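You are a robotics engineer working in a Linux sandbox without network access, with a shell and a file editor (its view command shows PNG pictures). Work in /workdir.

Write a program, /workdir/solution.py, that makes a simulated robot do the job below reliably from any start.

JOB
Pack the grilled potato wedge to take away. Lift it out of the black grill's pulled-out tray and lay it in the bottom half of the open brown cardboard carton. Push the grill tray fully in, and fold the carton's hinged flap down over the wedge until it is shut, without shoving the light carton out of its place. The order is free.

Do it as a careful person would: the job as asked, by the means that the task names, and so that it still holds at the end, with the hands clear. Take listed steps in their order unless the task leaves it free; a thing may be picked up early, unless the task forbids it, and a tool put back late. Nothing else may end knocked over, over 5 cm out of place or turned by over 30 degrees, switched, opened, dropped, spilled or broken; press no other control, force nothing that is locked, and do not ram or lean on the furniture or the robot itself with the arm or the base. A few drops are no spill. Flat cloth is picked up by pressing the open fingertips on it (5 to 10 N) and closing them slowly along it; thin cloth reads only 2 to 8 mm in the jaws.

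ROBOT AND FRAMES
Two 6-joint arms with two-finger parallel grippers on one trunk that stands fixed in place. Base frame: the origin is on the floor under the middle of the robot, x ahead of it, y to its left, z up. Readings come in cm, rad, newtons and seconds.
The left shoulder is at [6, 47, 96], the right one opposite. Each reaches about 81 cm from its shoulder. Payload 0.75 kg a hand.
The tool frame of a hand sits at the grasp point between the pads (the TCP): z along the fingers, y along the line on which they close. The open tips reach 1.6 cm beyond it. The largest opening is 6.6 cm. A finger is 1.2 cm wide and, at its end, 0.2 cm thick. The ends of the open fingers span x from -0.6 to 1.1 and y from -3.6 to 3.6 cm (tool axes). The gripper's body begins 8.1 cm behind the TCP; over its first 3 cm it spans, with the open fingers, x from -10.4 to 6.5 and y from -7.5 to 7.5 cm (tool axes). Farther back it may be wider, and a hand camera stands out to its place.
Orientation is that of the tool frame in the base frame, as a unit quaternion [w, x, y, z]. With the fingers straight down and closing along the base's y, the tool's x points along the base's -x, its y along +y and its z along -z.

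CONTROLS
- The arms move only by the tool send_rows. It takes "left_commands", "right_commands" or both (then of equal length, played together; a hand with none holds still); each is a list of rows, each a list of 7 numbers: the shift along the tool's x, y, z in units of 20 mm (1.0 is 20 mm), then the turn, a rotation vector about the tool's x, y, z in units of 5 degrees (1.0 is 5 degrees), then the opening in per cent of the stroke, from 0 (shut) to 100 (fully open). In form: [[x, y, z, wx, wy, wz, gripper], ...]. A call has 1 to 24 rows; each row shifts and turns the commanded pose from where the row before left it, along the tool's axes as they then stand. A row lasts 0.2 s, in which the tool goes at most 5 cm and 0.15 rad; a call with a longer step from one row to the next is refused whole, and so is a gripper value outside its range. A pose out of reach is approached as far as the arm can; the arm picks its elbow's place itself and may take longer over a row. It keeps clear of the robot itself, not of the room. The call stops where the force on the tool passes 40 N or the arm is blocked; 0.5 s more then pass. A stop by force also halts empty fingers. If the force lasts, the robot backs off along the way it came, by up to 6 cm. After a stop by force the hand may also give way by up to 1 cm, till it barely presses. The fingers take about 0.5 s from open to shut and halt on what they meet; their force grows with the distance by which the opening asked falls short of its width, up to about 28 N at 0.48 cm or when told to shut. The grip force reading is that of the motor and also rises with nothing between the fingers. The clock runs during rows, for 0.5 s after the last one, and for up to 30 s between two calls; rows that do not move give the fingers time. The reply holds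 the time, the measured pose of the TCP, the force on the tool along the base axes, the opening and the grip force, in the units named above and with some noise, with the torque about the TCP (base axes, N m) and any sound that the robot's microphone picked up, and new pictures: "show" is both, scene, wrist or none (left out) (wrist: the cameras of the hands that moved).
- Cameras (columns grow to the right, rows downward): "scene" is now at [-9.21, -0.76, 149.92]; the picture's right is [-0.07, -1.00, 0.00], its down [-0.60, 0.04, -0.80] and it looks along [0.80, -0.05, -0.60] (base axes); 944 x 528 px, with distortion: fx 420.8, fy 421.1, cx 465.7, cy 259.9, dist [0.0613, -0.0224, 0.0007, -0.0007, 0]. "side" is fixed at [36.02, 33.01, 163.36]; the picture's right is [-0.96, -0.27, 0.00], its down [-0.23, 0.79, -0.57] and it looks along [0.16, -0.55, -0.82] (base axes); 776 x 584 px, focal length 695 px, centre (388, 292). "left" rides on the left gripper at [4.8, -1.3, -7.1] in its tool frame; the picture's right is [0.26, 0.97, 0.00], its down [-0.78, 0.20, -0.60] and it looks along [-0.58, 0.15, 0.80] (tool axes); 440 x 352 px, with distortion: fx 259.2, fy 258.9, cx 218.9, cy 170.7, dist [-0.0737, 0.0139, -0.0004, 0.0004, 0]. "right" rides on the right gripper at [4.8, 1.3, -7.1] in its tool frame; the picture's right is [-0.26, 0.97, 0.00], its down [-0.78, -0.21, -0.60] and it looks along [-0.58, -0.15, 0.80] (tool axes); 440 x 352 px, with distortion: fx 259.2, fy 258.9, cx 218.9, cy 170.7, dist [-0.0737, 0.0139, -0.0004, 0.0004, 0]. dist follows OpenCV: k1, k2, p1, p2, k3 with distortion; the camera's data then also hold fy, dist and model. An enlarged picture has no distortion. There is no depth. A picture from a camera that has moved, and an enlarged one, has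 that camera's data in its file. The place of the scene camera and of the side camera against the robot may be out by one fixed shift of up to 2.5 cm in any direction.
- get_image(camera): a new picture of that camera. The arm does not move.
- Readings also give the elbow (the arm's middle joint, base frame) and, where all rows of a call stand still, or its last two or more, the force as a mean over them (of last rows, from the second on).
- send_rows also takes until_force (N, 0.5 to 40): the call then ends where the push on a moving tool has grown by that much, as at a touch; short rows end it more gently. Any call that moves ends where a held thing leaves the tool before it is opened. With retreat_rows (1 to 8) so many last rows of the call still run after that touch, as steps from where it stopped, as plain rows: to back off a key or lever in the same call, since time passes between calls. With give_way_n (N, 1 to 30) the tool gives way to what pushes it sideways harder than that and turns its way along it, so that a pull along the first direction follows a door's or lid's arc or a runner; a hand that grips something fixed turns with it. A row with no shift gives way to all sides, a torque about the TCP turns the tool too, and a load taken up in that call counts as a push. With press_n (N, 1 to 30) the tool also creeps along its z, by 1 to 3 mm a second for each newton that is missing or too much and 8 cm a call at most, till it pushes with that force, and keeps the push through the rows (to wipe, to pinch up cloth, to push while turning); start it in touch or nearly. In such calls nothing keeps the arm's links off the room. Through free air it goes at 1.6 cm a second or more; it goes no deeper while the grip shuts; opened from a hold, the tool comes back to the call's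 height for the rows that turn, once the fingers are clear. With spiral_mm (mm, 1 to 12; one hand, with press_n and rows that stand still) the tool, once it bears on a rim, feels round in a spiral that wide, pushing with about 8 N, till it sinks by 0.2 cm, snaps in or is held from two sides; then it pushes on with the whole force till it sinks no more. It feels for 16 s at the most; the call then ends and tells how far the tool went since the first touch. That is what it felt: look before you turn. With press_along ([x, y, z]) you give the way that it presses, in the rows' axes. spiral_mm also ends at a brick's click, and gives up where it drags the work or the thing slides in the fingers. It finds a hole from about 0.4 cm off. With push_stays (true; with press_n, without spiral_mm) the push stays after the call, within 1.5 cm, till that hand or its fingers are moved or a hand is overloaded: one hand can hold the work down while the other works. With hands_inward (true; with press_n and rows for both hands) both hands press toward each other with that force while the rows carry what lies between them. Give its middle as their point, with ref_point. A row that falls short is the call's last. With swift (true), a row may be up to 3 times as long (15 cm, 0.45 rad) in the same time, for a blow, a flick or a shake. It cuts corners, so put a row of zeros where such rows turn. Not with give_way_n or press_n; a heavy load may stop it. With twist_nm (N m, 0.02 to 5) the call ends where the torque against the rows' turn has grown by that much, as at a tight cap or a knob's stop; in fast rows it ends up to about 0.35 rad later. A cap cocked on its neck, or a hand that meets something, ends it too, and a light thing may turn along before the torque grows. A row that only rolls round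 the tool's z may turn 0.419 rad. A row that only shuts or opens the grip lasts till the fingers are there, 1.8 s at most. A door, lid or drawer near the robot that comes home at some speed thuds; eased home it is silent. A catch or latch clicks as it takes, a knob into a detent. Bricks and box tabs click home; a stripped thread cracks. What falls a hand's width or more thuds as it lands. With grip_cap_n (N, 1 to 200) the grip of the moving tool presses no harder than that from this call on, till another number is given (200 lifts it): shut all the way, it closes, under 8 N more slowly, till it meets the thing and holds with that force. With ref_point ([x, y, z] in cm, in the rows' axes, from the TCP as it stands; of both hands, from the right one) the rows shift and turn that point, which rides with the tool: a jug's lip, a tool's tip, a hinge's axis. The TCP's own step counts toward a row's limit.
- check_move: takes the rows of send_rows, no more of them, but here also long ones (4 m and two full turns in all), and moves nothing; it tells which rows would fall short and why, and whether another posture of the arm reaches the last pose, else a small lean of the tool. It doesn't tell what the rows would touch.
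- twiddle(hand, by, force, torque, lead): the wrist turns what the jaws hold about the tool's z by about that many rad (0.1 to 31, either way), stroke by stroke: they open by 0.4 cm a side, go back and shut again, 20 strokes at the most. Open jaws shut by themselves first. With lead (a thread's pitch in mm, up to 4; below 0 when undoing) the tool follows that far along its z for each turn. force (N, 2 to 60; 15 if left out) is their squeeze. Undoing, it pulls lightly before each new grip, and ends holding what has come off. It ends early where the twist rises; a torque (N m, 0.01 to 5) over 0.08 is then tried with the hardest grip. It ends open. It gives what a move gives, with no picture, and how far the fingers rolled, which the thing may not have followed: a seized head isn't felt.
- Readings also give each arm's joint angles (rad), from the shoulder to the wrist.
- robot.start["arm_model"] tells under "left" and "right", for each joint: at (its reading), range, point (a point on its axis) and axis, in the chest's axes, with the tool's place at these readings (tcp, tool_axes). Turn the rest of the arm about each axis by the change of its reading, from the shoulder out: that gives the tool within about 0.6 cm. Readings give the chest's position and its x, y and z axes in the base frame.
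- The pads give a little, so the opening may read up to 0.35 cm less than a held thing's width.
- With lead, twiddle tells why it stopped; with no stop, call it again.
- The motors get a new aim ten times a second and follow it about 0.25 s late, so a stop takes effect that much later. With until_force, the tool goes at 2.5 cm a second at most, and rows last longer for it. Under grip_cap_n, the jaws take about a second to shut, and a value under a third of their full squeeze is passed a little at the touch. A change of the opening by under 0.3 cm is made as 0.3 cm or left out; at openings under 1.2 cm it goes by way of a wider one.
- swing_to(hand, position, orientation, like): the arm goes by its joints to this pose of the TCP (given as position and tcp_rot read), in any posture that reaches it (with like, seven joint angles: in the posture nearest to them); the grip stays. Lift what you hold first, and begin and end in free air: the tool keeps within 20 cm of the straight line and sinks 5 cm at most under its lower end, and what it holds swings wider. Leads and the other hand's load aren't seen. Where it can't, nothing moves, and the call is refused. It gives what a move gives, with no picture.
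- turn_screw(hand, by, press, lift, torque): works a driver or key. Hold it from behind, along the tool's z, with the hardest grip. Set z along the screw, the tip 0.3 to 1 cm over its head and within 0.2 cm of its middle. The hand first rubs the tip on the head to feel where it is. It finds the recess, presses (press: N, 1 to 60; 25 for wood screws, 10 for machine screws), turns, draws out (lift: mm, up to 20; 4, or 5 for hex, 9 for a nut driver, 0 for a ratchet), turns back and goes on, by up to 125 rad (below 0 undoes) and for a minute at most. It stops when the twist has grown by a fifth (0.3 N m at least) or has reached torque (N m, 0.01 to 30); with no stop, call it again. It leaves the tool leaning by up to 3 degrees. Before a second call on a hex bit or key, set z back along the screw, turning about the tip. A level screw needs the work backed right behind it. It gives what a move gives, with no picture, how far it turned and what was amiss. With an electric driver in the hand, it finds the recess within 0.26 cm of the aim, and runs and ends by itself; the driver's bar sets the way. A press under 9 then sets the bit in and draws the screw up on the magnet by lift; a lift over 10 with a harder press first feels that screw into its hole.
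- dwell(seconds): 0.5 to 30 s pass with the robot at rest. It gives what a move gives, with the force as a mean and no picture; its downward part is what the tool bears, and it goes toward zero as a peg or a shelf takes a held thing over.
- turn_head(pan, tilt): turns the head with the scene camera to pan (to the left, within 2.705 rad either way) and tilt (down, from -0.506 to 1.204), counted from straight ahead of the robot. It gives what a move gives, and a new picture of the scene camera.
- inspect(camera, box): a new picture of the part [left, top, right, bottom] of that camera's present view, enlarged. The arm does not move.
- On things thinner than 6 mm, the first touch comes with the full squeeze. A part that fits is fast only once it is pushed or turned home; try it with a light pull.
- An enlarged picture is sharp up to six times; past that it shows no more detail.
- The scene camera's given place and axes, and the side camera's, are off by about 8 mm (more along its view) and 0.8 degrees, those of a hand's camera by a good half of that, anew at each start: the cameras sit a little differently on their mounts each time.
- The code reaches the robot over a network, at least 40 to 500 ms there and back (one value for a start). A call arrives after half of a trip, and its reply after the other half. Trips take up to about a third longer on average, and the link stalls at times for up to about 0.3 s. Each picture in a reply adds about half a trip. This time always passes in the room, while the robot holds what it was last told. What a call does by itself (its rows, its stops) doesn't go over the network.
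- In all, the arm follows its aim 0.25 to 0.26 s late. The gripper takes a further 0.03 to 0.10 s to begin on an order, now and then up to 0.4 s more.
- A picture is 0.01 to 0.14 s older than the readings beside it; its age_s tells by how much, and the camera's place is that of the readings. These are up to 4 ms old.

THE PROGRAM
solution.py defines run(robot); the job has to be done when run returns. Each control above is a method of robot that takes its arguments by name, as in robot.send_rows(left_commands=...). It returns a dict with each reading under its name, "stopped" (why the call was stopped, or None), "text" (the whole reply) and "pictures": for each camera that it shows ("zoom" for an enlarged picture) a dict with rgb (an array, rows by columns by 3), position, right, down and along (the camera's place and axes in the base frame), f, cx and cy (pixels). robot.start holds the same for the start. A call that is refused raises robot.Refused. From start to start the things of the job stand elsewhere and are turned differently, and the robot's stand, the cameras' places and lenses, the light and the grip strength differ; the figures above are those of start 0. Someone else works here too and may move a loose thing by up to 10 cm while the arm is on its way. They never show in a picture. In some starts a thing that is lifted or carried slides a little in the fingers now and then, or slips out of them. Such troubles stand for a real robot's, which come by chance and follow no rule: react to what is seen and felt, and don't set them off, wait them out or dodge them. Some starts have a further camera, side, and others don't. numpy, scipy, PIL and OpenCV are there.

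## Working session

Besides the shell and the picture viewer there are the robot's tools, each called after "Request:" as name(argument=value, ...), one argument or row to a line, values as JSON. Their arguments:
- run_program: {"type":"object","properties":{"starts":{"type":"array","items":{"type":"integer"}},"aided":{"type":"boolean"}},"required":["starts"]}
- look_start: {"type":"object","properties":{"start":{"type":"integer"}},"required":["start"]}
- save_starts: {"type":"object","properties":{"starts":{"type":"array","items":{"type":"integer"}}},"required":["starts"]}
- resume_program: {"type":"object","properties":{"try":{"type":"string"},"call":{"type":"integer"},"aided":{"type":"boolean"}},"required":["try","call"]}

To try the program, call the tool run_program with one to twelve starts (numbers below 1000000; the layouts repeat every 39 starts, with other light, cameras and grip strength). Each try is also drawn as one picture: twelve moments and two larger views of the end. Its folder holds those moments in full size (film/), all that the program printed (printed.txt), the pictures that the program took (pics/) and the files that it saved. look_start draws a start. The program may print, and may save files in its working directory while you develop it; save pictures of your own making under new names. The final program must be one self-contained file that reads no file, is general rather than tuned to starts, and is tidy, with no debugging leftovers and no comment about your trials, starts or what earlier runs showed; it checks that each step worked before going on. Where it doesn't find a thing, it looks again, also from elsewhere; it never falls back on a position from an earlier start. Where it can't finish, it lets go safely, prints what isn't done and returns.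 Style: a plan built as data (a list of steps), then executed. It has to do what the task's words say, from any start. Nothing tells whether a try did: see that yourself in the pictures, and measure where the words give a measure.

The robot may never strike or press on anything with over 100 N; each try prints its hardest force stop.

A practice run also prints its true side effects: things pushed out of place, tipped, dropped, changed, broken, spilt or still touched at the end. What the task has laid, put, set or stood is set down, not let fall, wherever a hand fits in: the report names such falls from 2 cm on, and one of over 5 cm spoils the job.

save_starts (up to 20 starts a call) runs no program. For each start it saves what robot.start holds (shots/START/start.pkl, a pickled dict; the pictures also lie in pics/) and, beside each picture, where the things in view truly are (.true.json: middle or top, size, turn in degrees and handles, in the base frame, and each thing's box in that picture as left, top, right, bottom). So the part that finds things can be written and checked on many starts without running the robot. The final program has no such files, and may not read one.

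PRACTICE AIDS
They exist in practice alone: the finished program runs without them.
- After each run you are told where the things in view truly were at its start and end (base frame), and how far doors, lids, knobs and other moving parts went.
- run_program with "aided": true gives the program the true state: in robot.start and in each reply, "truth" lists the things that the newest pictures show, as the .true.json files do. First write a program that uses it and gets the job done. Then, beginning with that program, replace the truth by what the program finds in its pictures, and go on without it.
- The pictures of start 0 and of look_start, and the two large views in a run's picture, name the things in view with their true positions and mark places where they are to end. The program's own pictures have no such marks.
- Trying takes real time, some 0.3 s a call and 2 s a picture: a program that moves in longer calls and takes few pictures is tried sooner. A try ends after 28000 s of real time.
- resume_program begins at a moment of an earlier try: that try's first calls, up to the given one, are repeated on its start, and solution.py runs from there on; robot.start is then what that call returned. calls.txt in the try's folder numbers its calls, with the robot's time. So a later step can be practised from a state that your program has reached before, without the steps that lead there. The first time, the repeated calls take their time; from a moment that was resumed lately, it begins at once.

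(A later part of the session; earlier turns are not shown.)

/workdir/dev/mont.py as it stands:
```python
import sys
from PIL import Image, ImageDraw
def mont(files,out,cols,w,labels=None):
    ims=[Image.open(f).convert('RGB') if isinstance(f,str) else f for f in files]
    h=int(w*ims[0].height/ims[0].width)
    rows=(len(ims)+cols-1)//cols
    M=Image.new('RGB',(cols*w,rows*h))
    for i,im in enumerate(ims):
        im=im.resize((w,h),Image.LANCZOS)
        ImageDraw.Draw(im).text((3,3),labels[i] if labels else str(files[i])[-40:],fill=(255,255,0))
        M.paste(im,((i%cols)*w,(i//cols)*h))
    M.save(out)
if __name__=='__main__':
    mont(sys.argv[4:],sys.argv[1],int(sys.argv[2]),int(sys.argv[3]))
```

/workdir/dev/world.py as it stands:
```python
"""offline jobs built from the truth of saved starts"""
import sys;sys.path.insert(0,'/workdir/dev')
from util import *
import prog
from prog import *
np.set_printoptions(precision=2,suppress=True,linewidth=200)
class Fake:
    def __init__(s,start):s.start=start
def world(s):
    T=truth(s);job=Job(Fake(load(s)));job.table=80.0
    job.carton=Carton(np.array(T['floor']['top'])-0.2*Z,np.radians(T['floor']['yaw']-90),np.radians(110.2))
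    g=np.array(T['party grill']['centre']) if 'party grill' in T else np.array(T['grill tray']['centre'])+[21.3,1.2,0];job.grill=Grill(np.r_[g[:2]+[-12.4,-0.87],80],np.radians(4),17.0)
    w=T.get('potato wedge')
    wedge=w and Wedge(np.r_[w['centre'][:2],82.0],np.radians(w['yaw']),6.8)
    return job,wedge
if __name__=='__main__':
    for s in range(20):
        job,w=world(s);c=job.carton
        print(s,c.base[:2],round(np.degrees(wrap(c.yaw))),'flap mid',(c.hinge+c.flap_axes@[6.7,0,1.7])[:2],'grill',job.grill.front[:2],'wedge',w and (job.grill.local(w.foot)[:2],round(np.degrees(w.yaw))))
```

Request:
run_program(
  starts=[58,97,79,82,83,85,86,88,89,91,92,96],
)

```text
start 58: the program ran to its end; ended at 171 s after 133 calls; force stops 0; side effects: none; picture: runs/042_start58/film.png
truly, at the start (base frame, cm): potato wedge middle [40.9, -20.4, 82.7], turned -179.0 degrees; burger box top [35.3, -5.4, 80.2], turned 103.0 degrees; grill tray middle [40.2, -35.2, 82.2], slid to 17.0 (shut 0.0, open 19.0); burger box lid middle [24.3, -8.0, 89.0], turned to 110.2 degrees (shut 0.0, open 165.0); mince toast middle [43.0, 77.0, 97.8], turned -20.0 degrees; glass plate middle [43.0, 77.0, 96.7], turned -90.0 degrees; baking tray middle [53.5, 77.5, 96.2], turned 0.0 degrees; party grill middle [61.5, -34.0, 84.6], turned -86.0 degrees; tongs middle [62.2, 77.9, 97.5], turned -20.0 degrees; white cheese piece middle [38.0, 20.0, 81.5], turned -90.0 degrees; food box middle [62.8, 78.5, 98.9], turned 0.0 degrees; olive tongs middle [66.6, 20.4, 90.7], turned -85.0 degrees; tongs arm middle [64.2, 79.5, 97.4], turned to -0.0 degrees (shut 0.0, open 15.0); olive tongs arm middle [64.7, 18.5, 88.8], turned to -0.0 degrees (shut 0.0, open 7.0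)
truly, at the end (base frame, cm): potato wedge middle [35.4, -5.6, 81.1], turned -165.0 degrees; burger box top [35.5, -5.6, 80.2], turned 103.0 degrees; grill tray middle [57.2, -34.1, 82.2], slid to 0.0 (shut 0.0, open 19.0); burger box lid middle [35.6, -5.6, 86.2], turned to -0.0 degrees (shut 0.0, open 165.0); white cheese piece middle [38.0, 20.0, 81.5], turned -90.0 degrees; baking tray middle [53.5, 77.5, 96.2], turned 0.0 degrees
truly, parts that move: grill tray slides from 0 (shut) to 190 (open) mm: 170 at the start, -0 to 170 on the way, 0 at the end; burger box lid turns from 0 (shut) to 165 (open) degrees: 110.2 at the start, -0 to 110.7 on the way, -0 at the end; tongs arm turns from 0 (shut) to 15 (open) degrees: -0 at the start, -0 to -0 on the way, -0 at the end; olive tongs arm turns from 0 (shut) to 7 (open) degrees: -0 at the start, -0 to -0 on the way, -0 at the end; waffle iron lid turns from 0 (shut) to 84 (open) degrees: -0 at the start, -0 to -0 on the way, -0 at the end
Done: the wedge is in the carton, the tray is in and the flap is shut.

start 97: the program ran to its end; ended at 180 s after 131 calls; force stops 0; side effects: none; picture: runs/042_start97/film.png
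truly, at the start (base frame, cm): potato wedge middle [40.9, -20.4, 82.7], turned -179.0 degrees; burger box top [35.3, -5.4, 80.2], turned 103.0 degrees; grill tray middle [40.2, -35.2, 82.2], slid to 17.0 (shut 0.0, open 19.0); burger box lid middle [24.3, -8.0, 89.0], turned to 110.2 degrees (shut 0.0, open 165.0); burger box middle [35.3, -5.4, 81.8], turned 103.0 degrees; white cheese piece middle [38.0, 20.0, 81.5], turned -90.0 degrees; party grill middle [61.5, -34.0, 84.6], turned -86.0 degrees; pail lid middle [65.8, 13.4, 95.9], turned -90.0 degrees; waffle iron lid middle [63.2, -3.5, 86.5], turned to -0.0 degrees (shut 0.0, open 84.0); waffle iron middle [62.8, -3.5, 83.0], turned -90.0 degrees; olive tongs arm middle [64.7, 18.5, 88.8], turned to -0.0 degrees (shut 0.0, open 7.0); olives pail middle [66.0, 16.8, 87.5], turned -28.0 degrees; olive tongs middle [66.6, 20.4, 90.7], turned -85.0 degrees
truly, at the end (base frame, cm): potato wedge middle [35.4, -5.5, 81.1], turned -164.0 degrees; burger box top [35.7, -5.6, 80.2], turned 103.0 degrees; grill tray middle [57.2, -34.1, 82.2], slid to 0.0 (shut 0.0, open 19.0); burger box lid middle [35.8, -5.6, 86.2], turned to -0.0 degrees (shut 0.0, open 165.0); mince toast middle [43.0, 77.0, 97.8], turned -20.0 degrees; glass plate middle [43.0, 77.0, 96.7], turned -90.0 degrees; white cheese piece middle [38.0, 20.0, 81.5], turned -90.0 degrees; baking tray middle [53.5, 77.5, 96.2], turned 0.0 degrees; roast peppers jar middle [62.2, 74.0, 136.6], turned -20.0 degrees
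truly, parts that move: grill tray slides from 0 (shut) to 190 (open) mm: 170 at the start, 0 to 170 on the way, 0 at the end; burger box lid turns from 0 (shut) to 165 (open) degrees: 110.2 at the start, -0 to 111.1 on the way, -0 at the end; waffle iron lid turns from 0 (shut) to 84 (open) degrees: -0 at the start, -0 to -0 on the way, -0 at the end; olive tongs arm turns from 0 (shut) to 7 (open) degrees: -0 at the start, -0 to -0 on the way, -0 at the end
Done: the wedge is in the carton, the tray is in and the flap is shut.

start 79: the program ran to its end; ended at 184 s after 129 calls; force stops 0; side effects: none; picture: runs/042_start79/film.png
truly, at the start (base frame, cm): potato wedge middle [48.8, -32.1, 82.7], turned 112.0 degrees; burger box top [44.3, -1.5, 80.2], turned 87.0 degrees; grill tray middle [45.2, -35.2, 82.2], slid to 17.0 (shut 0.0, open 19.0); burger box lid middle [33.0, -0.9, 89.0], turned to 110.2 degrees (shut 0.0, open 165.0); burger box middle [44.3, -1.5, 81.8], turned 87.0 degrees; white cheese piece middle [43.0, 20.0, 81.5], turned -90.0 degrees; pail lid middle [70.8, 13.4, 95.9], turned -90.0 degrees
truly, at the end (base frame, cm): potato wedge middle [44.3, -1.3, 81.1], turned 150.0 degrees; burger box top [44.5, -1.5, 80.2], turned 87.0 degrees; grill tray middle [62.2, -34.1, 82.2], slid to 0.0 (shut 0.0, open 19.0); burger box lid middle [44.5, -1.5, 86.2], turned to -0.0 degrees (shut 0.0, open 165.0); mince toast middle [48.0, 77.0, 97.8], turned -20.0 degrees; glass plate middle [48.0, 77.0, 96.7], turned -90.0 degrees; white cheese piece middle [43.0, 20.0, 81.5], turned -90.0 degrees; pizza pan middle [16.0, 79.5, 96.3], turned -50.0 degrees
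truly, parts that move: grill tray slides from 0 (shut) to 190 (open) mm: 170 at the start, -0 to 170 on the way, 0 at the end; burger box lid turns from 0 (shut) to 165 (open) degrees: 110.2 at the start, -0 to 110.6 on the way, -0 at the end; waffle iron lid turns from 0 (shut) to 84 (open) degrees: -0 at the start, -0 to -0 on the way, -0 at the end; olive tongs arm turns from 0 (shut) to 7 (open) degrees: -0 at the start, -0 to -0 on the way, -0 at the end
Done: the wedge is in the carton, the tray is in and the flap is shut.

start 82: the program ran to its end; ended at 353 s after 316 calls; force stops 0; side effects: potato wedge was dropped, not set down; potato wedge was let fall 9 cm into its place; picture: runs/042_start82/film.png
truly, at the start (base frame, cm): potato wedge middle [39.0, -41.0, 82.7], turned -26.0 degrees; burger box top [36.3, -3.4, 80.2], turned 122.0 degrees; grill tray middle [35.2, -40.2, 82.2], slid to 17.0 (shut 0.0, open 19.0); burger box lid middle [26.8, -9.4, 89.0], turned to 110.2 degrees (shut 0.0, open 165.0); mince toast middle [38.0, 72.0, 97.8], turned -20.0 degrees; glass plate middle [38.0, 72.0, 96.7], turned -90.0 degrees; party grill middle [56.5, -39.0, 84.6], turned -86.0 degrees; baking tray middle [48.5, 72.5, 96.2], turned 0.0 degrees; tongs middle [57.2, 72.9, 97.5], turned -20.0 degrees; food box middle [57.8, 73.5, 98.9], turned 0.0 degrees; tongs arm middle [59.2, 74.5, 97.4], turned to -0.0 degrees (shut 0.0, open 15.0)
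truly, at the end (base frame, cm): potato wedge middle [40.9, -9.9, 83.0], turned -43.0 degrees; burger box top [36.2, -3.3, 80.2], turned 123.0 degrees; grill tray middle [52.2, -39.1, 82.2], slid to 0.0 (shut 0.0, open 19.0); burger box lid middle [26.7, -9.4, 89.0], turned to 110.4 degrees (shut 0.0, open 165.0); glass plate middle [38.0, 72.0, 96.7], turned -90.0 degrees; baking tray middle [48.5, 72.5, 96.2], turned 0.0 degrees; roast peppers jar middle [57.2, 69.0, 136.6], turned -20.0 degrees; party grill middle [56.5, -39.0, 84.6], turned -86.0 degrees; tongs middle [57.2, 72.9, 97.5], turned -20.0 degrees; food box middle [57.8, 73.5, 98.9], turned 0.0 degrees; tongs arm middle [59.2, 74.5, 97.4], turned to -0.0 degrees (shut 0.0, open 15.0)
truly, parts that move: grill tray slides from 0 (shut) to 190 (open) mm: 170 at the start, -0 to 170 on the way, 0 at the end; burger box lid turns from 0 (shut) to 165 (open) degrees: 110.2 at the start, 110.2 to 110.4 on the way, 110.4 at the end; tongs arm turns from 0 (shut) to 15 (open) degrees: -0 at the start, -0 to -0 on the way, -0 at the end; grill switch turns from -26 (shut) to 26 (open) degrees: -26 at the start, -26 to -26 on the way, -26 at the end; waffle iron lid turns from 0 (shut) to 84 (open) degrees: -0 at the start, -0 to -0 on the way, -0 at the end; olive tongs arm turns from 0 (shut) to 7 (open) degrees: -0 at the start, -0 to -0 on the way, -0 at the end
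lay the wedge in the carton: the right arm was stopped: stopped in row 16 (right hand): the held thing left the tool; the commanded pose is now the measured one
find the wedge and make room round it: there is no room for the fingers round the wedge
find the wedge and make room round it: there is no room for the fingers round the wedge
find the wedge and make room round it: there is no room for the fingers round the wedge
find the wedge and make room round it: there is no room for the fingers round the wedge
find the wedge and make room round it: there is no room for the fingers round the wedge
find the wedge and make room round it: there is no room for the fingers round the wedge
find the wedge and make room round it: there is no room for the fingers round the wedge
find the wedge and make room round it: there is no room for the fingers round the wedge
find the wedge and make room round it: there is no room for the fingers round the wedge
find the wedge and make room round it: there is no room for the fingers round the wedge
find the wedge and make room round it: there is no room for the fingers round the wedge
find the wedge and make room round it: there is no room for the fingers round the wedge
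find the wedge and make room round it: there is no room for the fingers round the wedge
find the wedge and make room round it: there is no room for the fingers round the wedge
Not done: find the wedge and make room round it; fold the flap shut; lay the wedge in the carton; lift the wedge out; push the tray in

start 83: the program ran to its end; ended at 236 s after 134 calls; force stops 0; side effects: none; picture: runs/042_start83/film.png
truly, at the start (base frame, cm): potato wedge middle [43.3, -39.1, 82.7], turned 0.0 degrees; burger box top [33.9, -6.5, 80.2], turned 24.0 degrees; grill tray middle [40.2, -35.2, 82.2], slid to 17.0 (shut 0.0, open 19.0); burger box lid middle [29.3, 3.8, 89.0], turned to 110.2 degrees (shut 0.0, open 165.0); mince toast middle [43.0, 77.0, 97.8], turned -20.0 degrees; glass plate middle [43.0, 77.0, 96.7], turned -90.0 degrees; baking tray middle [53.5, 77.5, 96.2], turned 0.0 degrees; tongs middle [62.2, 77.9, 97.5], turned -20.0 degrees; party grill middle [61.5, -34.0, 84.6], turned -86.0 degrees; white cheese piece middle [38.0, 20.0, 81.5], turned -90.0 degrees; food box middle [62.8, 78.5, 98.9], turned 0.0 degrees; olive tongs middle [66.6, 20.4, 90.7], turned -85.0 degrees; tongs arm middle [64.2, 79.5, 97.4], turned to -0.0 degrees (shut 0.0, open 15.0)
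truly, at the end (base frame, cm): potato wedge middle [33.7, -7.0, 81.1], turned -60.0 degrees; burger box top [34.2, -6.6, 80.2], turned 24.0 degrees; grill tray middle [57.2, -34.1, 82.2], slid to 0.0 (shut 0.0, open 19.0); burger box lid middle [34.2, -6.7, 86.2], turned to -0.0 degrees (shut 0.0, open 165.0); mince toast middle [43.0, 77.0, 97.8], turned -20.0 degrees; glass plate middle [43.0, 77.0, 96.7], turned -90.0 degrees; white cheese piece middle [38.0, 20.0, 81.5], turned -90.0 degrees; baking tray middle [53.5, 77.5, 96.2], turned 0.0 degrees
truly, parts that move: grill tray slides from 0 (shut) to 190 (open) mm: 170 at the start, 0 to 170 on the way, 0 at the end; burger box lid turns from 0 (shut) to 165 (open) degrees: 110.2 at the start, -0 to 110.5 on the way, -0 at the end; tongs arm turns from 0 (shut) to 15 (open) degrees: -0 at the start, -0 to -0 on the way, -0 at the end; waffle iron lid turns from 0 (shut) to 84 (open) degrees: -0 at the start, -0 to -0 on the way, -0 at the end; olive tongs arm turns from 0 (shut) to 7 (open) degrees: -0 at the start, -0 to -0 on the way, -0 at the end
Done: the wedge is in the carton, the tray is in and the flap is shut.

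start 85: the program ran to its end; ended at 387 s after 307 calls; force stops 0; side effects: none; picture: runs/042_start85/film.png
truly, at the start (base frame, cm): potato wedge middle [35.8, -20.8, 82.7], turned -135.0 degrees; burger box top [30.4, -6.2, 80.2], turned 19.0 degrees; grill tray middle [35.2, -35.2, 82.2], slid to 17.0 (shut 0.0, open 19.0); burger box lid middle [26.7, 4.4, 89.0], turned to 110.2 degrees (shut 0.0, open 165.0); mince toast middle [38.0, 77.0, 97.8], turned -20.0 degrees; party grill middle [56.5, -34.0, 84.6], turned -86.0 degrees; glass plate middle [38.0, 77.0, 96.7], turned -90.0 degrees; baking tray middle [48.5, 77.5, 96.2], turned 0.0 degrees; tongs middle [57.2, 77.9, 97.5], turned -20.0 degrees; food box middle [57.8, 78.5, 98.9], turned 0.0 degrees; olive tongs middle [61.6, 20.4, 90.7], turned -85.0 degrees; tongs arm middle [59.2, 79.5, 97.4], turned to -0.0 degrees (shut 0.0, open 15.0); white cheese piece middle [33.0, 20.0, 81.5], turned -90.0 degrees; olive tongs arm middle [59.7, 18.5, 88.8], turned to -0.0 degrees (shut 0.0, open 7.0); pail lid middle [60.8, 13.4, 95.9], turned -90.0 degrees
truly, at the end (base frame, cm): potato wedge middle [30.2, -5.9, 81.1], turned -150.0 degrees; burger box top [30.5, -6.4, 80.2], turned 19.0 degrees; grill tray middle [52.2, -34.1, 82.2], slid to 0.0 (shut 0.0, open 19.0); burger box lid middle [30.5, -6.4, 86.2], turned to -0.0 degrees (shut 0.0, open 165.0); party grill middle [56.5, -34.0, 84.6], turned -86.0 degrees; baking tray middle [48.5, 77.5, 96.2], turned 0.0 degrees; white cheese piece middle [33.0, 20.0, 81.5], turned -90.0 degrees; olive tongs middle [61.6, 20.4, 90.7], turned -85.0 degrees
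truly, parts that move: grill tray slides from 0 (shut) to 190 (open) mm: 170 at the start, -0 to 170 on the way, 0 at the end; burger box lid turns from 0 (shut) to 165 (open) degrees: 110.2 at the start, -0 to 110.7 on the way, -0 at the end; tongs arm turns from 0 (shut) to 15 (open) degrees: -0 at the start, -0 to -0 on the way, -0 at the end; olive tongs arm turns from 0 (shut) to 7 (open) degrees: -0 at the start, -0 to -0 on the way, -0 at the end; grill switch turns from -26 (shut) to 26 (open) degrees: -26 at the start, -26 to -26 on the way, -26 at the end; waffle iron lid turns from 0 (shut) to 84 (open) degrees: -0 at the start, -0 to -0 on the way, -0 at the end
lift the wedge out: the right arm was stopped: stopped in row 8 (right hand): the held thing left the tool; the commanded pose is now the measured one
lift the wedge out: the right arm was stopped: stopped in row 7 (right hand): the held thing left the tool; the commanded pose is now the measured one
lift the wedge out: the right arm was stopped: stopped in row 7 (right hand): the held thing left the tool; the commanded pose is now the measured one
lift the wedge out: the right arm was stopped: stopped in row 6 (right hand): the held thing left the tool; the commanded pose is now the measured one
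lift the wedge out: the right arm was stopped: stopped in row 7 (right hand): the held thing left the tool; the commanded pose is now the measured one
Done: the wedge is in the carton, the tray is in and the flap is shut.

start 86: the program ran to its end; ended at 415 s after 281 calls; force stops 0; side effects: none; picture: runs/042_start86/film.png
truly, at the start (base frame, cm): potato wedge middle [44.5, -28.0, 82.7], turned -23.0 degrees; burger box top [36.1, -2.8, 80.2], turned -6.0 degrees; grill tray middle [40.2, -35.2, 82.2], slid to 17.0 (shut 0.0, open 19.0); burger box lid middle [37.3, 8.4, 89.0], turned to 110.2 degrees (shut 0.0, open 165.0); burger box middle [36.1, -2.8, 81.8], turned -6.0 degrees; white cheese piece middle [38.0, 20.0, 81.5], turned -90.0 degrees; pail lid middle [65.8, 13.4, 95.9], turned -90.0 degrees; waffle iron lid middle [63.2, -3.5, 86.5], turned to -0.0 degrees (shut 0.0, open 84.0); waffle iron middle [62.8, -3.5, 83.0], turned -90.0 degrees; olive tongs arm middle [64.7, 18.5, 88.8], turned to -0.0 degrees (shut 0.0, open 7.0); party grill middle [61.5, -34.0, 84.6], turned -86.0 degrees; olives pail middle [66.0, 16.8, 87.5], turned -28.0 degrees; olive tongs middle [66.6, 20.4, 90.7], turned -85.0 degrees
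truly, at the end (base frame, cm): potato wedge middle [34.3, -3.1, 81.1], turned -90.0 degrees; burger box top [36.2, -3.0, 80.2], turned -6.0 degrees; grill tray middle [57.2, -34.1, 82.2], slid to 0.0 (shut 0.0, open 19.0); burger box lid middle [36.1, -3.1, 86.2], turned to -0.0 degrees (shut 0.0, open 165.0); mince toast middle [43.0, 77.0, 97.8], turned -20.0 degrees; glass plate middle [43.0, 77.0, 96.7], turned -90.0 degrees; white cheese piece middle [38.0, 20.0, 81.5], turned -90.0 degrees; baking tray middle [53.5, 77.5, 96.2], turned 0.0 degrees; party grill middle [61.5, -34.0, 84.6], turned -86.0 degrees; grill switch middle [66.9, -54.7, 84.5], turned to -26.0 degrees (shut -26.0, open 26.0)
truly, parts that move: grill tray slides from 0 (shut) to 190 (open) mm: 170 at the start, -0 to 170 on the way, 0 at the end; burger box lid turns from 0 (shut) to 165 (open) degrees: 110.2 at the start, -0 to 110.3 on the way, -0 at the end; waffle iron lid turns from 0 (shut) to 84 (open) degrees: -0 at the start, -0 to -0 on the way, -0 at the end; olive tongs arm turns from 0 (shut) to 7 (open) degrees: -0 at the start, -0 to -0 on the way, -0 at the end; grill switch turns from -26 (shut) to 26 (open) degrees: -26 at the start, -26 to -26 on the way, -26 at the end
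lift the wedge out: the right arm was stopped: stopped in row 7 (right hand): the held thing left the tool; the commanded pose is now the measured one
lift the wedge out: the right arm was stopped: stopped in row 1 (right hand): the held thing left the tool; the commanded pose is now the measured one
lift the wedge out: the right arm was stopped: stopped in row 4 (right hand): the held thing left the tool; the commanded pose is now the measured one
lift the wedge out: the right arm was stopped: stopped in row 6 (right hand): the held thing left the tool; the commanded pose is now the measured one
Done: the wedge is in the carton, the tray is in and the flap is shut.

start 88: the program ran to its end; ended at 183 s after 134 calls; force stops 0; side effects: none; picture: runs/042_start88/film.png
truly, at the start (base frame, cm): potato wedge middle [37.8, -24.9, 82.7], turned 143.0 degrees; burger box top [28.1, -9.0, 80.2], turned 16.0 degrees; grill tray middle [35.2, -35.2, 82.2], slid to 17.0 (shut 0.0, open 19.0); burger box lid middle [25.0, 1.8, 89.0], turned to 110.2 degrees (shut 0.0, open 165.0); mince toast middle [38.0, 77.0, 97.8], turned -20.0 degrees; glass plate middle [38.0, 77.0, 96.7], turned -90.0 degrees; baking tray middle [48.5, 77.5, 96.2], turned 0.0 degrees; party grill middle [56.5, -34.0, 84.6], turned -86.0 degrees; tongs middle [57.1, 77.9, 97.5], turned -20.0 degrees; food box middle [57.8, 78.5, 98.9], turned 0.0 degrees; olive tongs middle [61.6, 20.4, 90.7], turned -85.0 degrees; tongs arm middle [59.1, 79.6, 97.4], turned to -0.0 degrees (shut 0.0, open 15.0); white cheese piece middle [33.0, 20.0, 81.5], turned -90.0 degrees; olive tongs arm middle [59.7, 18.5, 88.8], turned to -0.0 degrees (shut 0.0, open 7.0); pail lid middle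 [60.8, 13.4, 95.9], turned -90.0 degrees; olives pail middle [61.0, 16.8, 87.5], turned -28.0 degrees
truly, at the end (base frame, cm): potato wedge middle [28.7, -10.0, 81.1], turned 152.0 degrees; burger box top [28.3, -9.0, 80.2], turned 17.0 degrees; grill tray middle [52.2, -34.0, 82.2], slid to 0.0 (shut 0.0, open 19.0); burger box lid middle [28.4, -9.1, 86.2], turned to -0.0 degrees (shut 0.0, open 165.0); mince toast middle [38.0, 77.0, 97.8], turned -20.0 degrees; glass plate middle [38.0, 77.0, 96.7], turned -90.0 degrees; baking tray middle [48.5, 77.5, 96.2], turned 0.0 degrees; white cheese piece middle [33.0, 20.0, 81.5], turned -90.0 degrees; party grill middle [56.5, -34.0, 84.6], turned -86.0 degrees; olive tongs middle [61.6, 20.4, 90.7], turned -85.0 degrees; tongs middle [57.1, 77.9, 97.5], turned -20.0 degrees; olive tongs arm middle [59.7, 18.5, 88.8], turned to -0.0 degrees (shut 0.0, open 7.0); pail lid middle [60.8, 13.4, 95.9], turned -90.0 degrees
truly, parts that move: grill tray slides from 0 (shut) to 190 (open) mm: 170 at the start, -0 to 170 on the way, 0 at the end; burger box lid turns from 0 (shut) to 165 (open) degrees: 110.2 at the start, -0 to 110.4 on the way, -0 at the end; tongs arm turns from 0 (shut) to 15 (open) degrees: -0 at the start, -0 to -0 on the way, -0 at the end; olive tongs arm turns from 0 (shut) to 7 (open) degrees: -0 at the start, -0 to -0 on the way, -0 at the end; waffle iron lid turns from 0 (shut) to 84 (open) degrees: -0 at the start, -0 to -0 on the way, -0 at the end
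Done: the wedge is in the carton, the tray is in and the flap is shut.

start 89: the program ran to its end; ended at 227 s after 135 calls; force stops 0; side effects: none; picture: runs/042_start89/film.png
truly, at the start (base frame, cm): potato wedge middle [37.5, -22.9, 82.7], turned -127.0 degrees; burger box top [40.1, 4.3, 80.2], turned 161.0 degrees; grill tray middle [40.2, -35.2, 82.2], slid to 17.0 (shut 0.0, open 19.0); burger box lid middle [36.4, -6.4, 89.0], turned to 110.2 degrees (shut 0.0, open 165.0); burger box middle [40.1, 4.3, 81.8], turned 161.0 degrees; white cheese piece middle [38.0, 20.0, 81.5], turned -90.0 degrees; party grill middle [61.5, -34.0, 84.6], turned -86.0 degrees; pail lid middle [65.8, 13.4, 95.9], turned -90.0 degrees; waffle iron lid middle [63.2, -3.5, 86.5], turned to -0.0 degrees (shut 0.0, open 84.0); waffle iron middle [62.8, -3.5, 83.0], turned -90.0 degrees; olive tongs arm middle [64.7, 18.5, 88.8], turned to -0.0 degrees (shut 0.0, open 7.0)
truly, at the end (base frame, cm): potato wedge middle [40.3, 6.3, 81.1], turned -166.0 degrees; grill tray middle [57.2, -34.1, 82.2], slid to 0.0 (shut 0.0, open 19.0); burger box lid middle [40.2, 4.5, 86.2], turned to -0.0 degrees (shut 0.0, open 165.0); mince toast middle [43.0, 77.0, 97.8], turned -20.0 degrees; glass plate middle [43.0, 77.0, 96.7], turned -90.0 degrees; white cheese piece middle [38.0, 20.0, 81.5], turned -90.0 degrees; baking tray middle [53.5, 77.5, 96.2], turned 0.0 degrees; roast peppers jar middle [62.2, 74.0, 136.6], turned -20.0 degrees
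truly, parts that move: grill tray slides from 0 (shut) to 190 (open) mm: 170 at the start, -0 to 170.1 on the way, 0 at the end; burger box lid turns from 0 (shut) to 165 (open) degrees: 110.2 at the start, -0 to 110.5 on the way, -0 at the end; waffle iron lid turns from 0 (shut) to 84 (open) degrees: -0 at the start, -0 to -0 on the way, -0 at the end; olive tongs arm turns from 0 (shut) to 7 (open) degrees: -0 at the start, -0 to -0 on the way, -0 at the end; grill switch turns from -26 (shut) to 26 (open) degrees: -26 at the start, -26 to -26 on the way, -26 at the end
Done: the wedge is in the carton, the tray is in and the flap is shut.

start 91: the program ran to its end; ended at 192 s after 126 calls; force stops 0; side effects: none; picture: runs/042_start91/film.png
truly, at the start (base frame, cm): potato wedge middle [34.5, -42.0, 82.7], turned 54.0 degrees; burger box top [31.9, -10.7, 80.2], turned -41.0 degrees; grill tray middle [35.2, -40.2, 82.2], slid to 17.0 (shut 0.0, open 19.0); burger box lid middle [39.2, -2.1, 89.0], turned to 110.2 degrees (shut 0.0, open 165.0); mince toast middle [38.0, 72.0, 97.8], turned -20.0 degrees; glass plate middle [38.0, 72.0, 96.7], turned -90.0 degrees; baking tray middle [48.5, 72.5, 96.2], turned 0.0 degrees; tongs middle [57.2, 72.9, 97.5], turned -20.0 degrees; party grill middle [56.5, -39.0, 84.6], turned -86.0 degrees; food box middle [57.8, 73.5, 98.9], turned 0.0 degrees; tongs arm middle [59.2, 74.5, 97.4], turned to -0.0 degrees (shut 0.0, open 15.0)
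truly, at the end (base frame, cm): potato wedge middle [32.5, -11.1, 81.1], turned 106.0 degrees; burger box top [32.0, -10.9, 80.2], turned -40.0 degrees; grill tray middle [52.2, -39.1, 82.2], slid to 0.0 (shut 0.0, open 19.0); burger box lid middle [31.9, -10.9, 86.2], turned to -0.0 degrees (shut 0.0, open 165.0); mince toast middle [38.0, 72.0, 97.8], turned -20.0 degrees; glass plate middle [38.0, 72.0, 96.7], turned -90.0 degrees; baking tray middle [48.5, 72.5, 96.2], turned 0.0 degrees; party grill middle [56.5, -39.0, 84.6], turned -86.0 degrees; tongs middle [57.2, 72.9, 97.5], turned -20.0 degrees; food box middle [57.8, 73.5, 98.9], turned 0.0 degrees; tongs arm middle [59.2, 74.5, 97.4], turned to -0.0 degrees (shut 0.0, open 15.0)
truly, parts that move: grill tray slides from 0 (shut) to 190 (open) mm: 170 at the start, -0 to 170 on the way, 0 at the end; burger box lid turns from 0 (shut) to 165 (open) degrees: 110.2 at the start, -0 to 110.6 on the way, -0 at the end; tongs arm turns from 0 (shut) to 15 (open) degrees: -0 at the start, -0 to -0 on the way, -0 at the end; grill switch turns from -26 (shut) to 26 (open) degrees: -26 at the start, -26 to -26 on the way, -26 at the end; waffle iron lid turns from 0 (shut) to 84 (open) degrees: -0 at the start, -0 to -0 on the way, -0 at the end; olive tongs arm turns from 0 (shut) to 7 (open) degrees: -0 at the start, -0 to -0 on the way, -0 at the end
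Done: the wedge is in the carton, the tray is in and the flap is shut.

start 92: the program ran to its end; ended at 207 s after 161 calls; force stops 0; side effects: none; picture: runs/042_start92/film.png
truly, at the start (base frame, cm): potato wedge middle [47.7, -21.6, 82.7], turned 15.0 degrees; burger box top [36.8, -2.1, 80.2], turned -118.0 degrees; grill tray middle [40.2, -35.2, 82.2], slid to 17.0 (shut 0.0, open 19.0); burger box lid middle [46.7, -7.4, 89.0], turned to 110.2 degrees (shut 0.0, open 165.0); mince toast middle [43.0, 77.0, 97.8], turned -20.0 degrees; glass plate middle [43.0, 77.0, 96.7], turned -90.0 degrees; baking tray middle [53.5, 77.5, 96.2], turned 0.0 degrees; party grill middle [61.5, -34.0, 84.6], turned -86.0 degrees; tongs middle [62.2, 77.9, 97.5], turned -20.0 degrees; white cheese piece middle [38.0, 20.0, 81.5], turned -90.0 degrees; food box middle [62.8, 78.5, 98.9], turned 0.0 degrees; olive tongs middle [66.6, 20.4, 90.7], turned -85.0 degrees; tongs arm middle [64.2, 79.5, 97.4], turned to -0.0 degrees (shut 0.0, open 15.0); burger box middle [36.8, -2.1, 81.8], turned -118.0 degrees
truly, at the end (base frame, cm): potato wedge middle [37.0, -1.9, 81.1], turned 59.0 degrees; burger box top [36.7, -2.0, 80.2], turned -118.0 degrees; grill tray middle [57.2, -34.1, 82.2], slid to 0.0 (shut 0.0, open 19.0); burger box lid middle [36.7, -2.0, 86.2], turned to -0.0 degrees (shut 0.0, open 165.0); mince toast middle [43.0, 77.0, 97.8], turned -20.0 degrees; glass plate middle [43.0, 77.0, 96.7], turned -90.0 degrees; white cheese piece middle [38.0, 20.0, 81.5], turned -90.0 degrees; capers jar middle [54.8, 77.0, 136.4], turned 10.0 degrees; baking tray middle [53.5, 77.5, 96.2], turned 0.0 degrees; roast peppers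 jar middle [62.2, 74.0, 136.6], turned -20.0 degrees; party grill middle [61.5, -34.0, 84.6], turned -86.0 degrees
truly, parts that move: grill tray slides from 0 (shut) to 190 (open) mm: 170 at the start, -0 to 170 on the way, 0 at the end; burger box lid turns from 0 (shut) to 165 (open) degrees: 110.2 at the start, -0 to 110.6 on the way, -0 at the end; tongs arm turns from 0 (shut) to 15 (open) degrees: -0 at the start, -0 to -0 on the way, -0 at the end; grill switch turns from -26 (shut) to 26 (open) degrees: -26 at the start, -26 to -26 on the way, -26 at the end; waffle iron lid turns from 0 (shut) to 84 (open) degrees: -0 at the start, -0 to -0 on the way, -0 at the end; olive tongs arm turns from 0 (shut) to 7 (open) degrees: -0 at the start, -0 to -0 on the way, -0 at the end
Done: the wedge is in the carton, the tray is in and the flap is shut.

start 96: the program ran to its end; ended at 265 s after 191 calls; force stops 0; side effects: none; picture: runs/042_start96/film.png
truly, at the start (base frame, cm): potato wedge middle [43.0, -30.3, 82.7], turned -81.0 degrees; burger box top [43.1, -4.2, 80.2], turned 75.0 degrees; grill tray middle [50.2, -35.2, 82.2], slid to 17.0 (shut 0.0, open 19.0); burger box lid middle [32.2, -1.4, 89.0], turned to 110.2 degrees (shut 0.0, open 165.0); mince toast middle [53.0, 77.0, 97.8], turned -20.0 degrees; glass plate middle [53.0, 77.0, 96.7], turned -90.0 degrees; burger box middle [43.1, -4.2, 81.8], turned 75.0 degrees; white cheese piece middle [48.0, 20.0, 81.5], turned -90.0 degrees; baking tray middle [63.5, 77.5, 96.2], turned 0.0 degrees; pail handle middle [42.4, 76.5, 75.2], turned to -0.0 degrees (shut 0.0, open 234.0); pail lid middle [40.0, 83.0, 81.7], turned 80.0 degrees
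truly, at the end (base frame, cm): potato wedge middle [44.2, -4.4, 81.0], turned -103.0 degrees; burger box top [42.8, -4.0, 80.2], turned 75.0 degrees; grill tray middle [67.2, -34.0, 82.2], slid to 0.0 (shut 0.0, open 19.0); burger box lid middle [42.9, -4.0, 86.2], turned to -0.0 degrees (shut 0.0, open 165.0); pail lid middle [50.5, 79.5, 131.3], turned -90.0 degrees; mince toast middle [53.0, 77.0, 97.8], turned -20.0 degrees; glass plate middle [53.0, 77.0, 96.7], turned -90.0 degrees; white cheese piece middle [48.0, 20.0, 81.5], turned -90.0 degrees
truly, parts that move: grill tray slides from 0 (shut) to 190 (open) mm: 170 at the start, -0 to 170.5 on the way, 0 at the end; burger box lid turns from 0 (shut) to 165 (open) degrees: 110.2 at the start, -0 to 112.2 on the way, -0 at the end; pail handle turns from 0 (shut) to 234 (open) degrees: -0 at the start, -0 to -0 on the way, -0 at the end; waffle iron lid turns from 0 (shut) to 84 (open) degrees: -0 at the start, -0 to -0 on the way, -0 at the end; olive tongs arm turns from 0 (shut) to 7 (open) degrees: -0 at the start, -0 to -0 on the way, -0 at the end
lay the wedge in the carton: the right arm was stopped: stopped in row 8 (right hand): the held thing left the tool; the commanded pose is now the measured one
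lift the wedge out: the right arm was stopped: stopped in row 4 (right hand): the held thing left the tool; the commanded pose is now the measured one
Done: the wedge is in the carton, the tray is in and the flap is shut.
```

View /workdir/runs/042_start82/film.png

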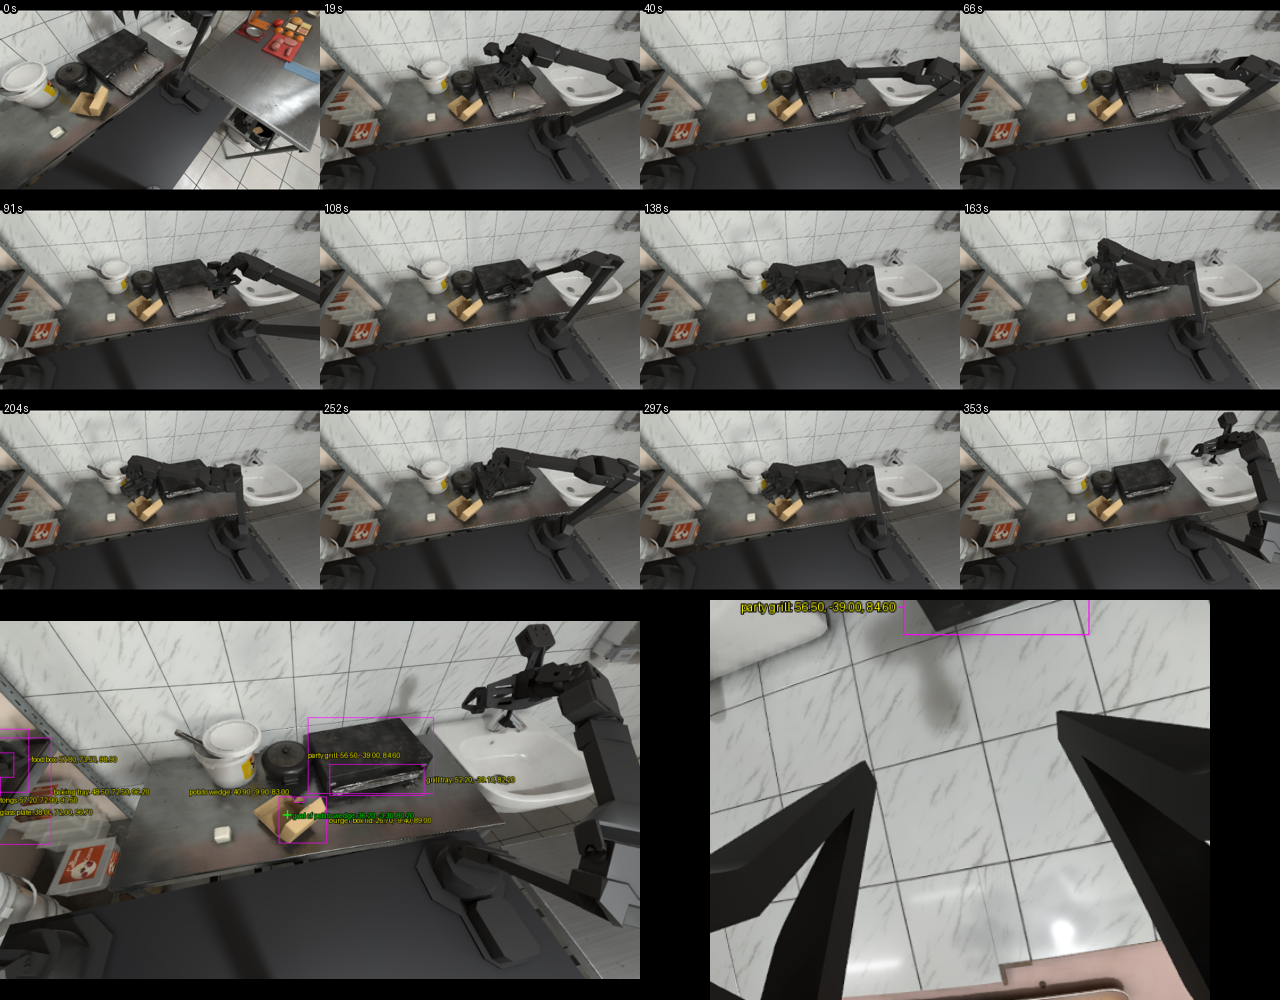

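```bash
cd /workdir && cat dev/loss2.py | head -40; ls runs/042_start82/pics/*.png | head -30 | tr '\n' ' '; sed -n 44,66p runs/042_start82/calls.txt
```

```text
import sys,re,glob
import numpy as np
np.set_printoptions(precision=2,suppress=True)
for run in sys.argv[1:]:
    L=open(run+'/log.txt').read().split('\n')
    idx=[i for i,l in enumerate(L) if l.startswith('== pick_up_wedge')]
    for i in idx:
        j=i+1
        while j<len(L) and not L[j].startswith(('PRINT','== wedge_in_carton','INJECT_')):j+=1
        seg=L[i:j+1]
        f=[k for k,l in enumerate(seg) if l.startswith('> feel')]
        if not f:continue
        g=[l for l in seg if l.startswith('> plan_grasp')][0]
        hold=re.search(r'Hold\((.*?)\)',g)[1]
        rows=[l for l in seg[f[0]+1:] if l.startswith('  #') and ' w ' in l]
        ws=[re.search(r' w (\S+) (\S+)',l).groups() for l in rows[:7]]
        end=seg[-1] if seg[-1].startswith('PRINT') else 'ok'
        m=re.search(r'row (\d+)',end)
        print(run[5:].ljust(12),hold.ljust(20),seg[f[0]][7:13],' '.join(f'{a}/{b}' for a,b in ws),'|',end[6:14] if end!='ok' else 'ok',m and m[1] or '', 'inj' if 'injected' in end else '')
runs/042_start82/pics/000_left.png runs/042_start82/pics/000_right.png runs/042_start82/pics/000_scene.png runs/042_start82/pics/000_side.png runs/042_start82/pics/003_right.png runs/042_start82/pics/007_left.png runs/042_start82/pics/008_scene.png runs/042_start82/pics/009_zoom.png runs/042_start82/pics/010_scene.png runs/042_start82/pics/011_zoom.png runs/042_start82/pics/019_zoom.png runs/042_start82/pics/020_right.png runs/042_start82/pics/021_zoom.png runs/042_start82/pics/023_right.png runs/042_start82/pics/024_zoom.png runs/042_start82/pics/025_zoom.png runs/042_start82/pics/030_right.png runs/042_start82/pics/036_right.png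 runs/042_start82/pics/040_right.png runs/042_start82/pics/055_zoom.png runs/042_start82/pics/059_zoom.png runs/042_start82/pics/060_right.png runs/042_start82/pics/062_zoom.png runs/042_start82/pics/063_zoom.png runs/042_start82/pics/064_zoom.png runs/042_start82/pics/067_right.png runs/042_start82/pics/071_right.png runs/042_start82/pics/115_right.png runs/042_start82/pics/116_zoom.png runs/042_start82/pics/117_zoom.png 44 58.5 s send_rows
45 61.1 s send_rows
46 61.9 s send_rows
47 62.0 s inspect
48 66.0 s send_rows
49 70.2 s send_rows
50 70.3 s inspect
51 71.3 s send_rows
52 71.4 s inspect
53 71.6 s inspect
54 71.8 s inspect
55 74.7 s send_rows
56 76.0 s send_rows
57 76.8 s send_rows
58 78.3 s send_rows
59 79.2 s send_rows
60 80.0 s send_rows
61 85.3 s send_rows
62 86.3 s send_rows
63 88.9 s send_rows
64 91.3 s send_rows
65 93.3 s send_rows
66 94.5 s send_rows
```

```bash
cd /workdir && p=runs/042_start82/pics && python3 dev/mont.py /tmp/m82.png 3 430 $p/040_right.png $p/055_zoom.png $p/059_zoom.png $p/060_right.png $p/067_right.png $p/071_right.png $p/115_right.png $p/116_zoom.png; cat $p/060_right.json
```

```text
{"position": [31.36, -1.1, 97.13], "right": [0.4996, 0.8596, -0.1074], "down": [0.4269, -0.1365, 0.8939], "along": [0.7538, -0.4924, -0.4351], "f": 259.2, "cx": 218.9, "cy": 170.7, "fy": 258.9, "dist": [-0.0737, 0.0139, -0.0004, 0.0004, 0], "model": "radial", "age_s": 0.056}
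```

View /tmp/m82.png

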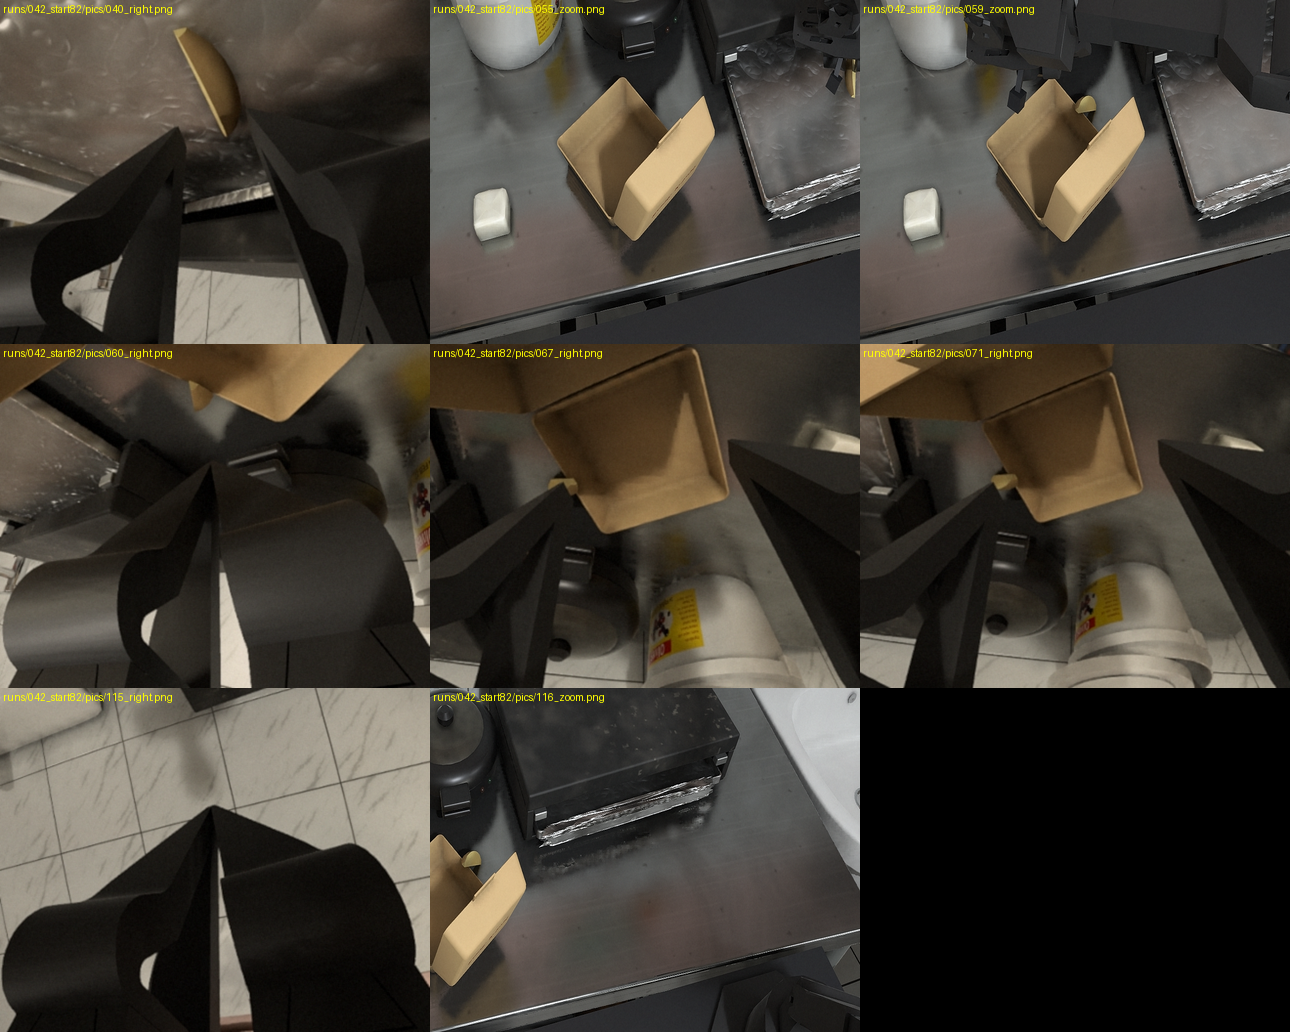

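```bash
cd /workdir && cat dev/t_plan.py | head -60; cat dev/t_near.py | head -50; cat dev/x2.py; grep -h "truly, at the start" -r runs/*/printed.txt | head -2
```

```text
from world import *
import time
def put(arm,pose):
    arm.read_place=pose[:3].copy();arm.read_frame=frames(pose);arm.width=1.4
print(frames(np.array([0,0,0,0,.3,0.]))@lower_corner(.3),frames(np.array([0,0,0,0,.3,0.]))@TIP)
for s in (map(int,sys.argv[1:]) if sys.argv[1:] else range(20)):
    job,w=world(s);arm=job.arms[0];boxes=job.obstacles();t0=time.time()
    later={(side,p):min(plan_laying(arm,job.carton,boxes,Hold(p,-side*.21),(-.2,0,.2)).cost,30) for side in(1,-1) for p in PITCHES};t1=time.time()
    for sk in(0,):
        ww=replace(w,yaw=w.yaw+sk)
        g,h=plan_grasp(arm,ww,boxes,.21,later);t2=time.time()
        put(arm,g.backed(arm,2))
        l=plan_laying(arm,job.carton,boxes,h,(-.35,-.2,-.1,0,.1,.2,.35),arm.pose[3]);t3=time.time()
        p=plan_carry(arm,l.pose,h.load,job.carton,job.grill,job.fixtures()+job.grill.tray_boxes());t4=time.time()
        print(s,f'grasp c{g.crowding:.2f} {g.cost:.1f} p{h.pitch:.2f} s{h.shift} skew{wrap(2*(g.pose[3]-ww.yaw))/2:.1f}| lay c{l.crowding:.2f} {l.cost:.1f} dyaw {l.pose[3]-g.pose[3]:.1f} span {length(arm.wrists(l.pose)):.1f}| carry n{len(p)} z{p[:,2].max():.1f} c{arm.crowding(p,1.4,boxes,h.load).max():.2f} minx {job.grill.local(p[:,:3])[:,0].min():.0f} t {t1-t0:.1f} {t4-t3:.1f}')
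"""plans for a wedge lying beside the carton, tray pushed in"""
from world import *
rng=np.random.default_rng(0)
for s in range(20):
    job,w=world(s);job.grill=replace(job.grill,out=0.0);c=job.carton
    d=w.foot-c.base;d[2]=0;d/=length(d)
    for gap in (1.8,2.6,3.5):
        r=next(r for r in np.arange(5,20,0.1) if c.gap(c.base+d*r)>gap)
        for _ in range(20):
            job.wedge=Wedge(c.base+d*r,rng.uniform(-3.14,3.14),6.8)
            if c.gap(job.wedge.foot+np.linspace(-3.2,3.2,7)[:,None]*heading(job.wedge.yaw)).min()>0.4:break
        a,m,h=best_arm(job,lambda arm:plan_catch(arm,job.wedge,c,job.obstacles()))
        skew=wrap(2*(m.pose[3]-job.wedge.yaw))/2
        print(f'{s:2} g{gap} {a.side[0]} cr{m.crowding:.2f} c{m.cost:5.1f} sk{skew:4.1f} p{h.pitch:4.1f} r{h.roll:4.1f} s{h.shift:4.1f} {"R" if has_room(job) else " "}',end=' | ')
    print()
import sys,os,re,json;sys.path.insert(0,'/workdir/dev')
from spy import *
from dataclasses import replace
def run(robot):
    log('cwd',os.getcwd())
    cfg=json.load(open('/workdir/dev/cfg.json'))
    top=[t for t in robot.start['truth'] if 'top' in t][0]['top']
    import world
    s=min(range(20),key=lambda k:np.linalg.norm(np.array(world.truth(k)['floor']['top'])-top))
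    modes=set(cfg.get(str(s),[]));log('layout',s,modes);print(s,modes)
    def wrap(f):
        def g(job):
            log('==',f.__name__);r=f(job)
            log('   ',f.__name__,r,'carton',short(job.carton),'grill',short(job.grill));return r
        return g
    for k,st in enumerate(prog.PLAN):
        prog.PLAN[k]=dataclasses.replace(st,act=wrap(st.act),check=wrap(st.check))
        if st is prog.SEARCH:prog.SEARCH=prog.PLAN[k]
    def once(m):
        if m in modes:modes.discard(m);log('INJECT',m);return True
    ap=prog.approach
    def approach(job,arm,pinch):
        if once('wedge'):
            d=np.array([1.0,6.0 if job.grill.local(job.wedge.foot)[1]<0 else -6.0,0])
            job.wedge=replace(job.wedge,foot=job.wedge.foot+d);pinch=replace(pinch,pose=prog.shifted(pinch.pose,d))
        return ap(job,arm,pinch)
    prog.approach=approach
    pl=prog.plan_laying
    uc=prog.Job.update_carton
    def update(job):
        r=uc(job)
        if job.carrier.holding and once('carton'):
            job.carton=job.carton.adjusted(np.array([0,-5,0,0.2,0]))
        if job.tray_home and once('carton2'):
            job.carton=replace(job.carton,base=job.carton.base-5*job.carton.axes[:,0])
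        return r
    prog.Job.update_carton=update
    pc=prog.plan_carry
    ca=prog.Job.carry
    def carry(job,pose):
        arm=job.carrier
        for m,gap in(('drop',4.0),('drop2',1.0)):
          if once(m):
            path=pc(arm,pose,job.hold.load,job.carton,job.grill,job.fixtures()+job.grill.tray_boxes())
            arm.follow(prog.eased([arm.pose,path[0]],1.5))
            fine=np.concatenate([prog.between(a,b,0.7) for a,b in zip(path,path[1:])])
            if m=='drop':k=next(i for i,p in enumerate(fine) if job.grill.local(p[:3])[1]>18+gap or job.grill.local(p[:3])[0]<-20-gap)
            else:k=next(i for i,p in enumerate(fine) if np.abs((p[:3]-job.carton.base)@job.carton.axes)[:2].max()<6.5+3.0)
            n=np.argmin(prog.length(path[:,:3]-fine[k][:3]))
            arm.follow(np.r_[path[1:n],[fine[k]]]);arm.grip(4.0);arm.grip(0,prog.GRIP_FORCE)
            raise prog.Setback('injected drop')
        return ca(job,pose)
    prog.Job.carry=carry
    if 'giveup' in modes:
        def bad(job,pose):raise prog.Setback('injected')
        cs=prog.Job.carton_stays
        prog.Job.carton_stays=lambda job:cs(job) and not(job.carrier.holding and prog.length(job.carrier.place-job.carton.base)<16)
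    prog.print=lambda *a:(log('PRINT',*a),print(*[str(x)[:90].replace('the ','') for x in a]))
    try:prog.run(Spy(robot))
    except Exception:log(traceback.format_exc());print('failed',traceback.format_exc()[-400:])
```

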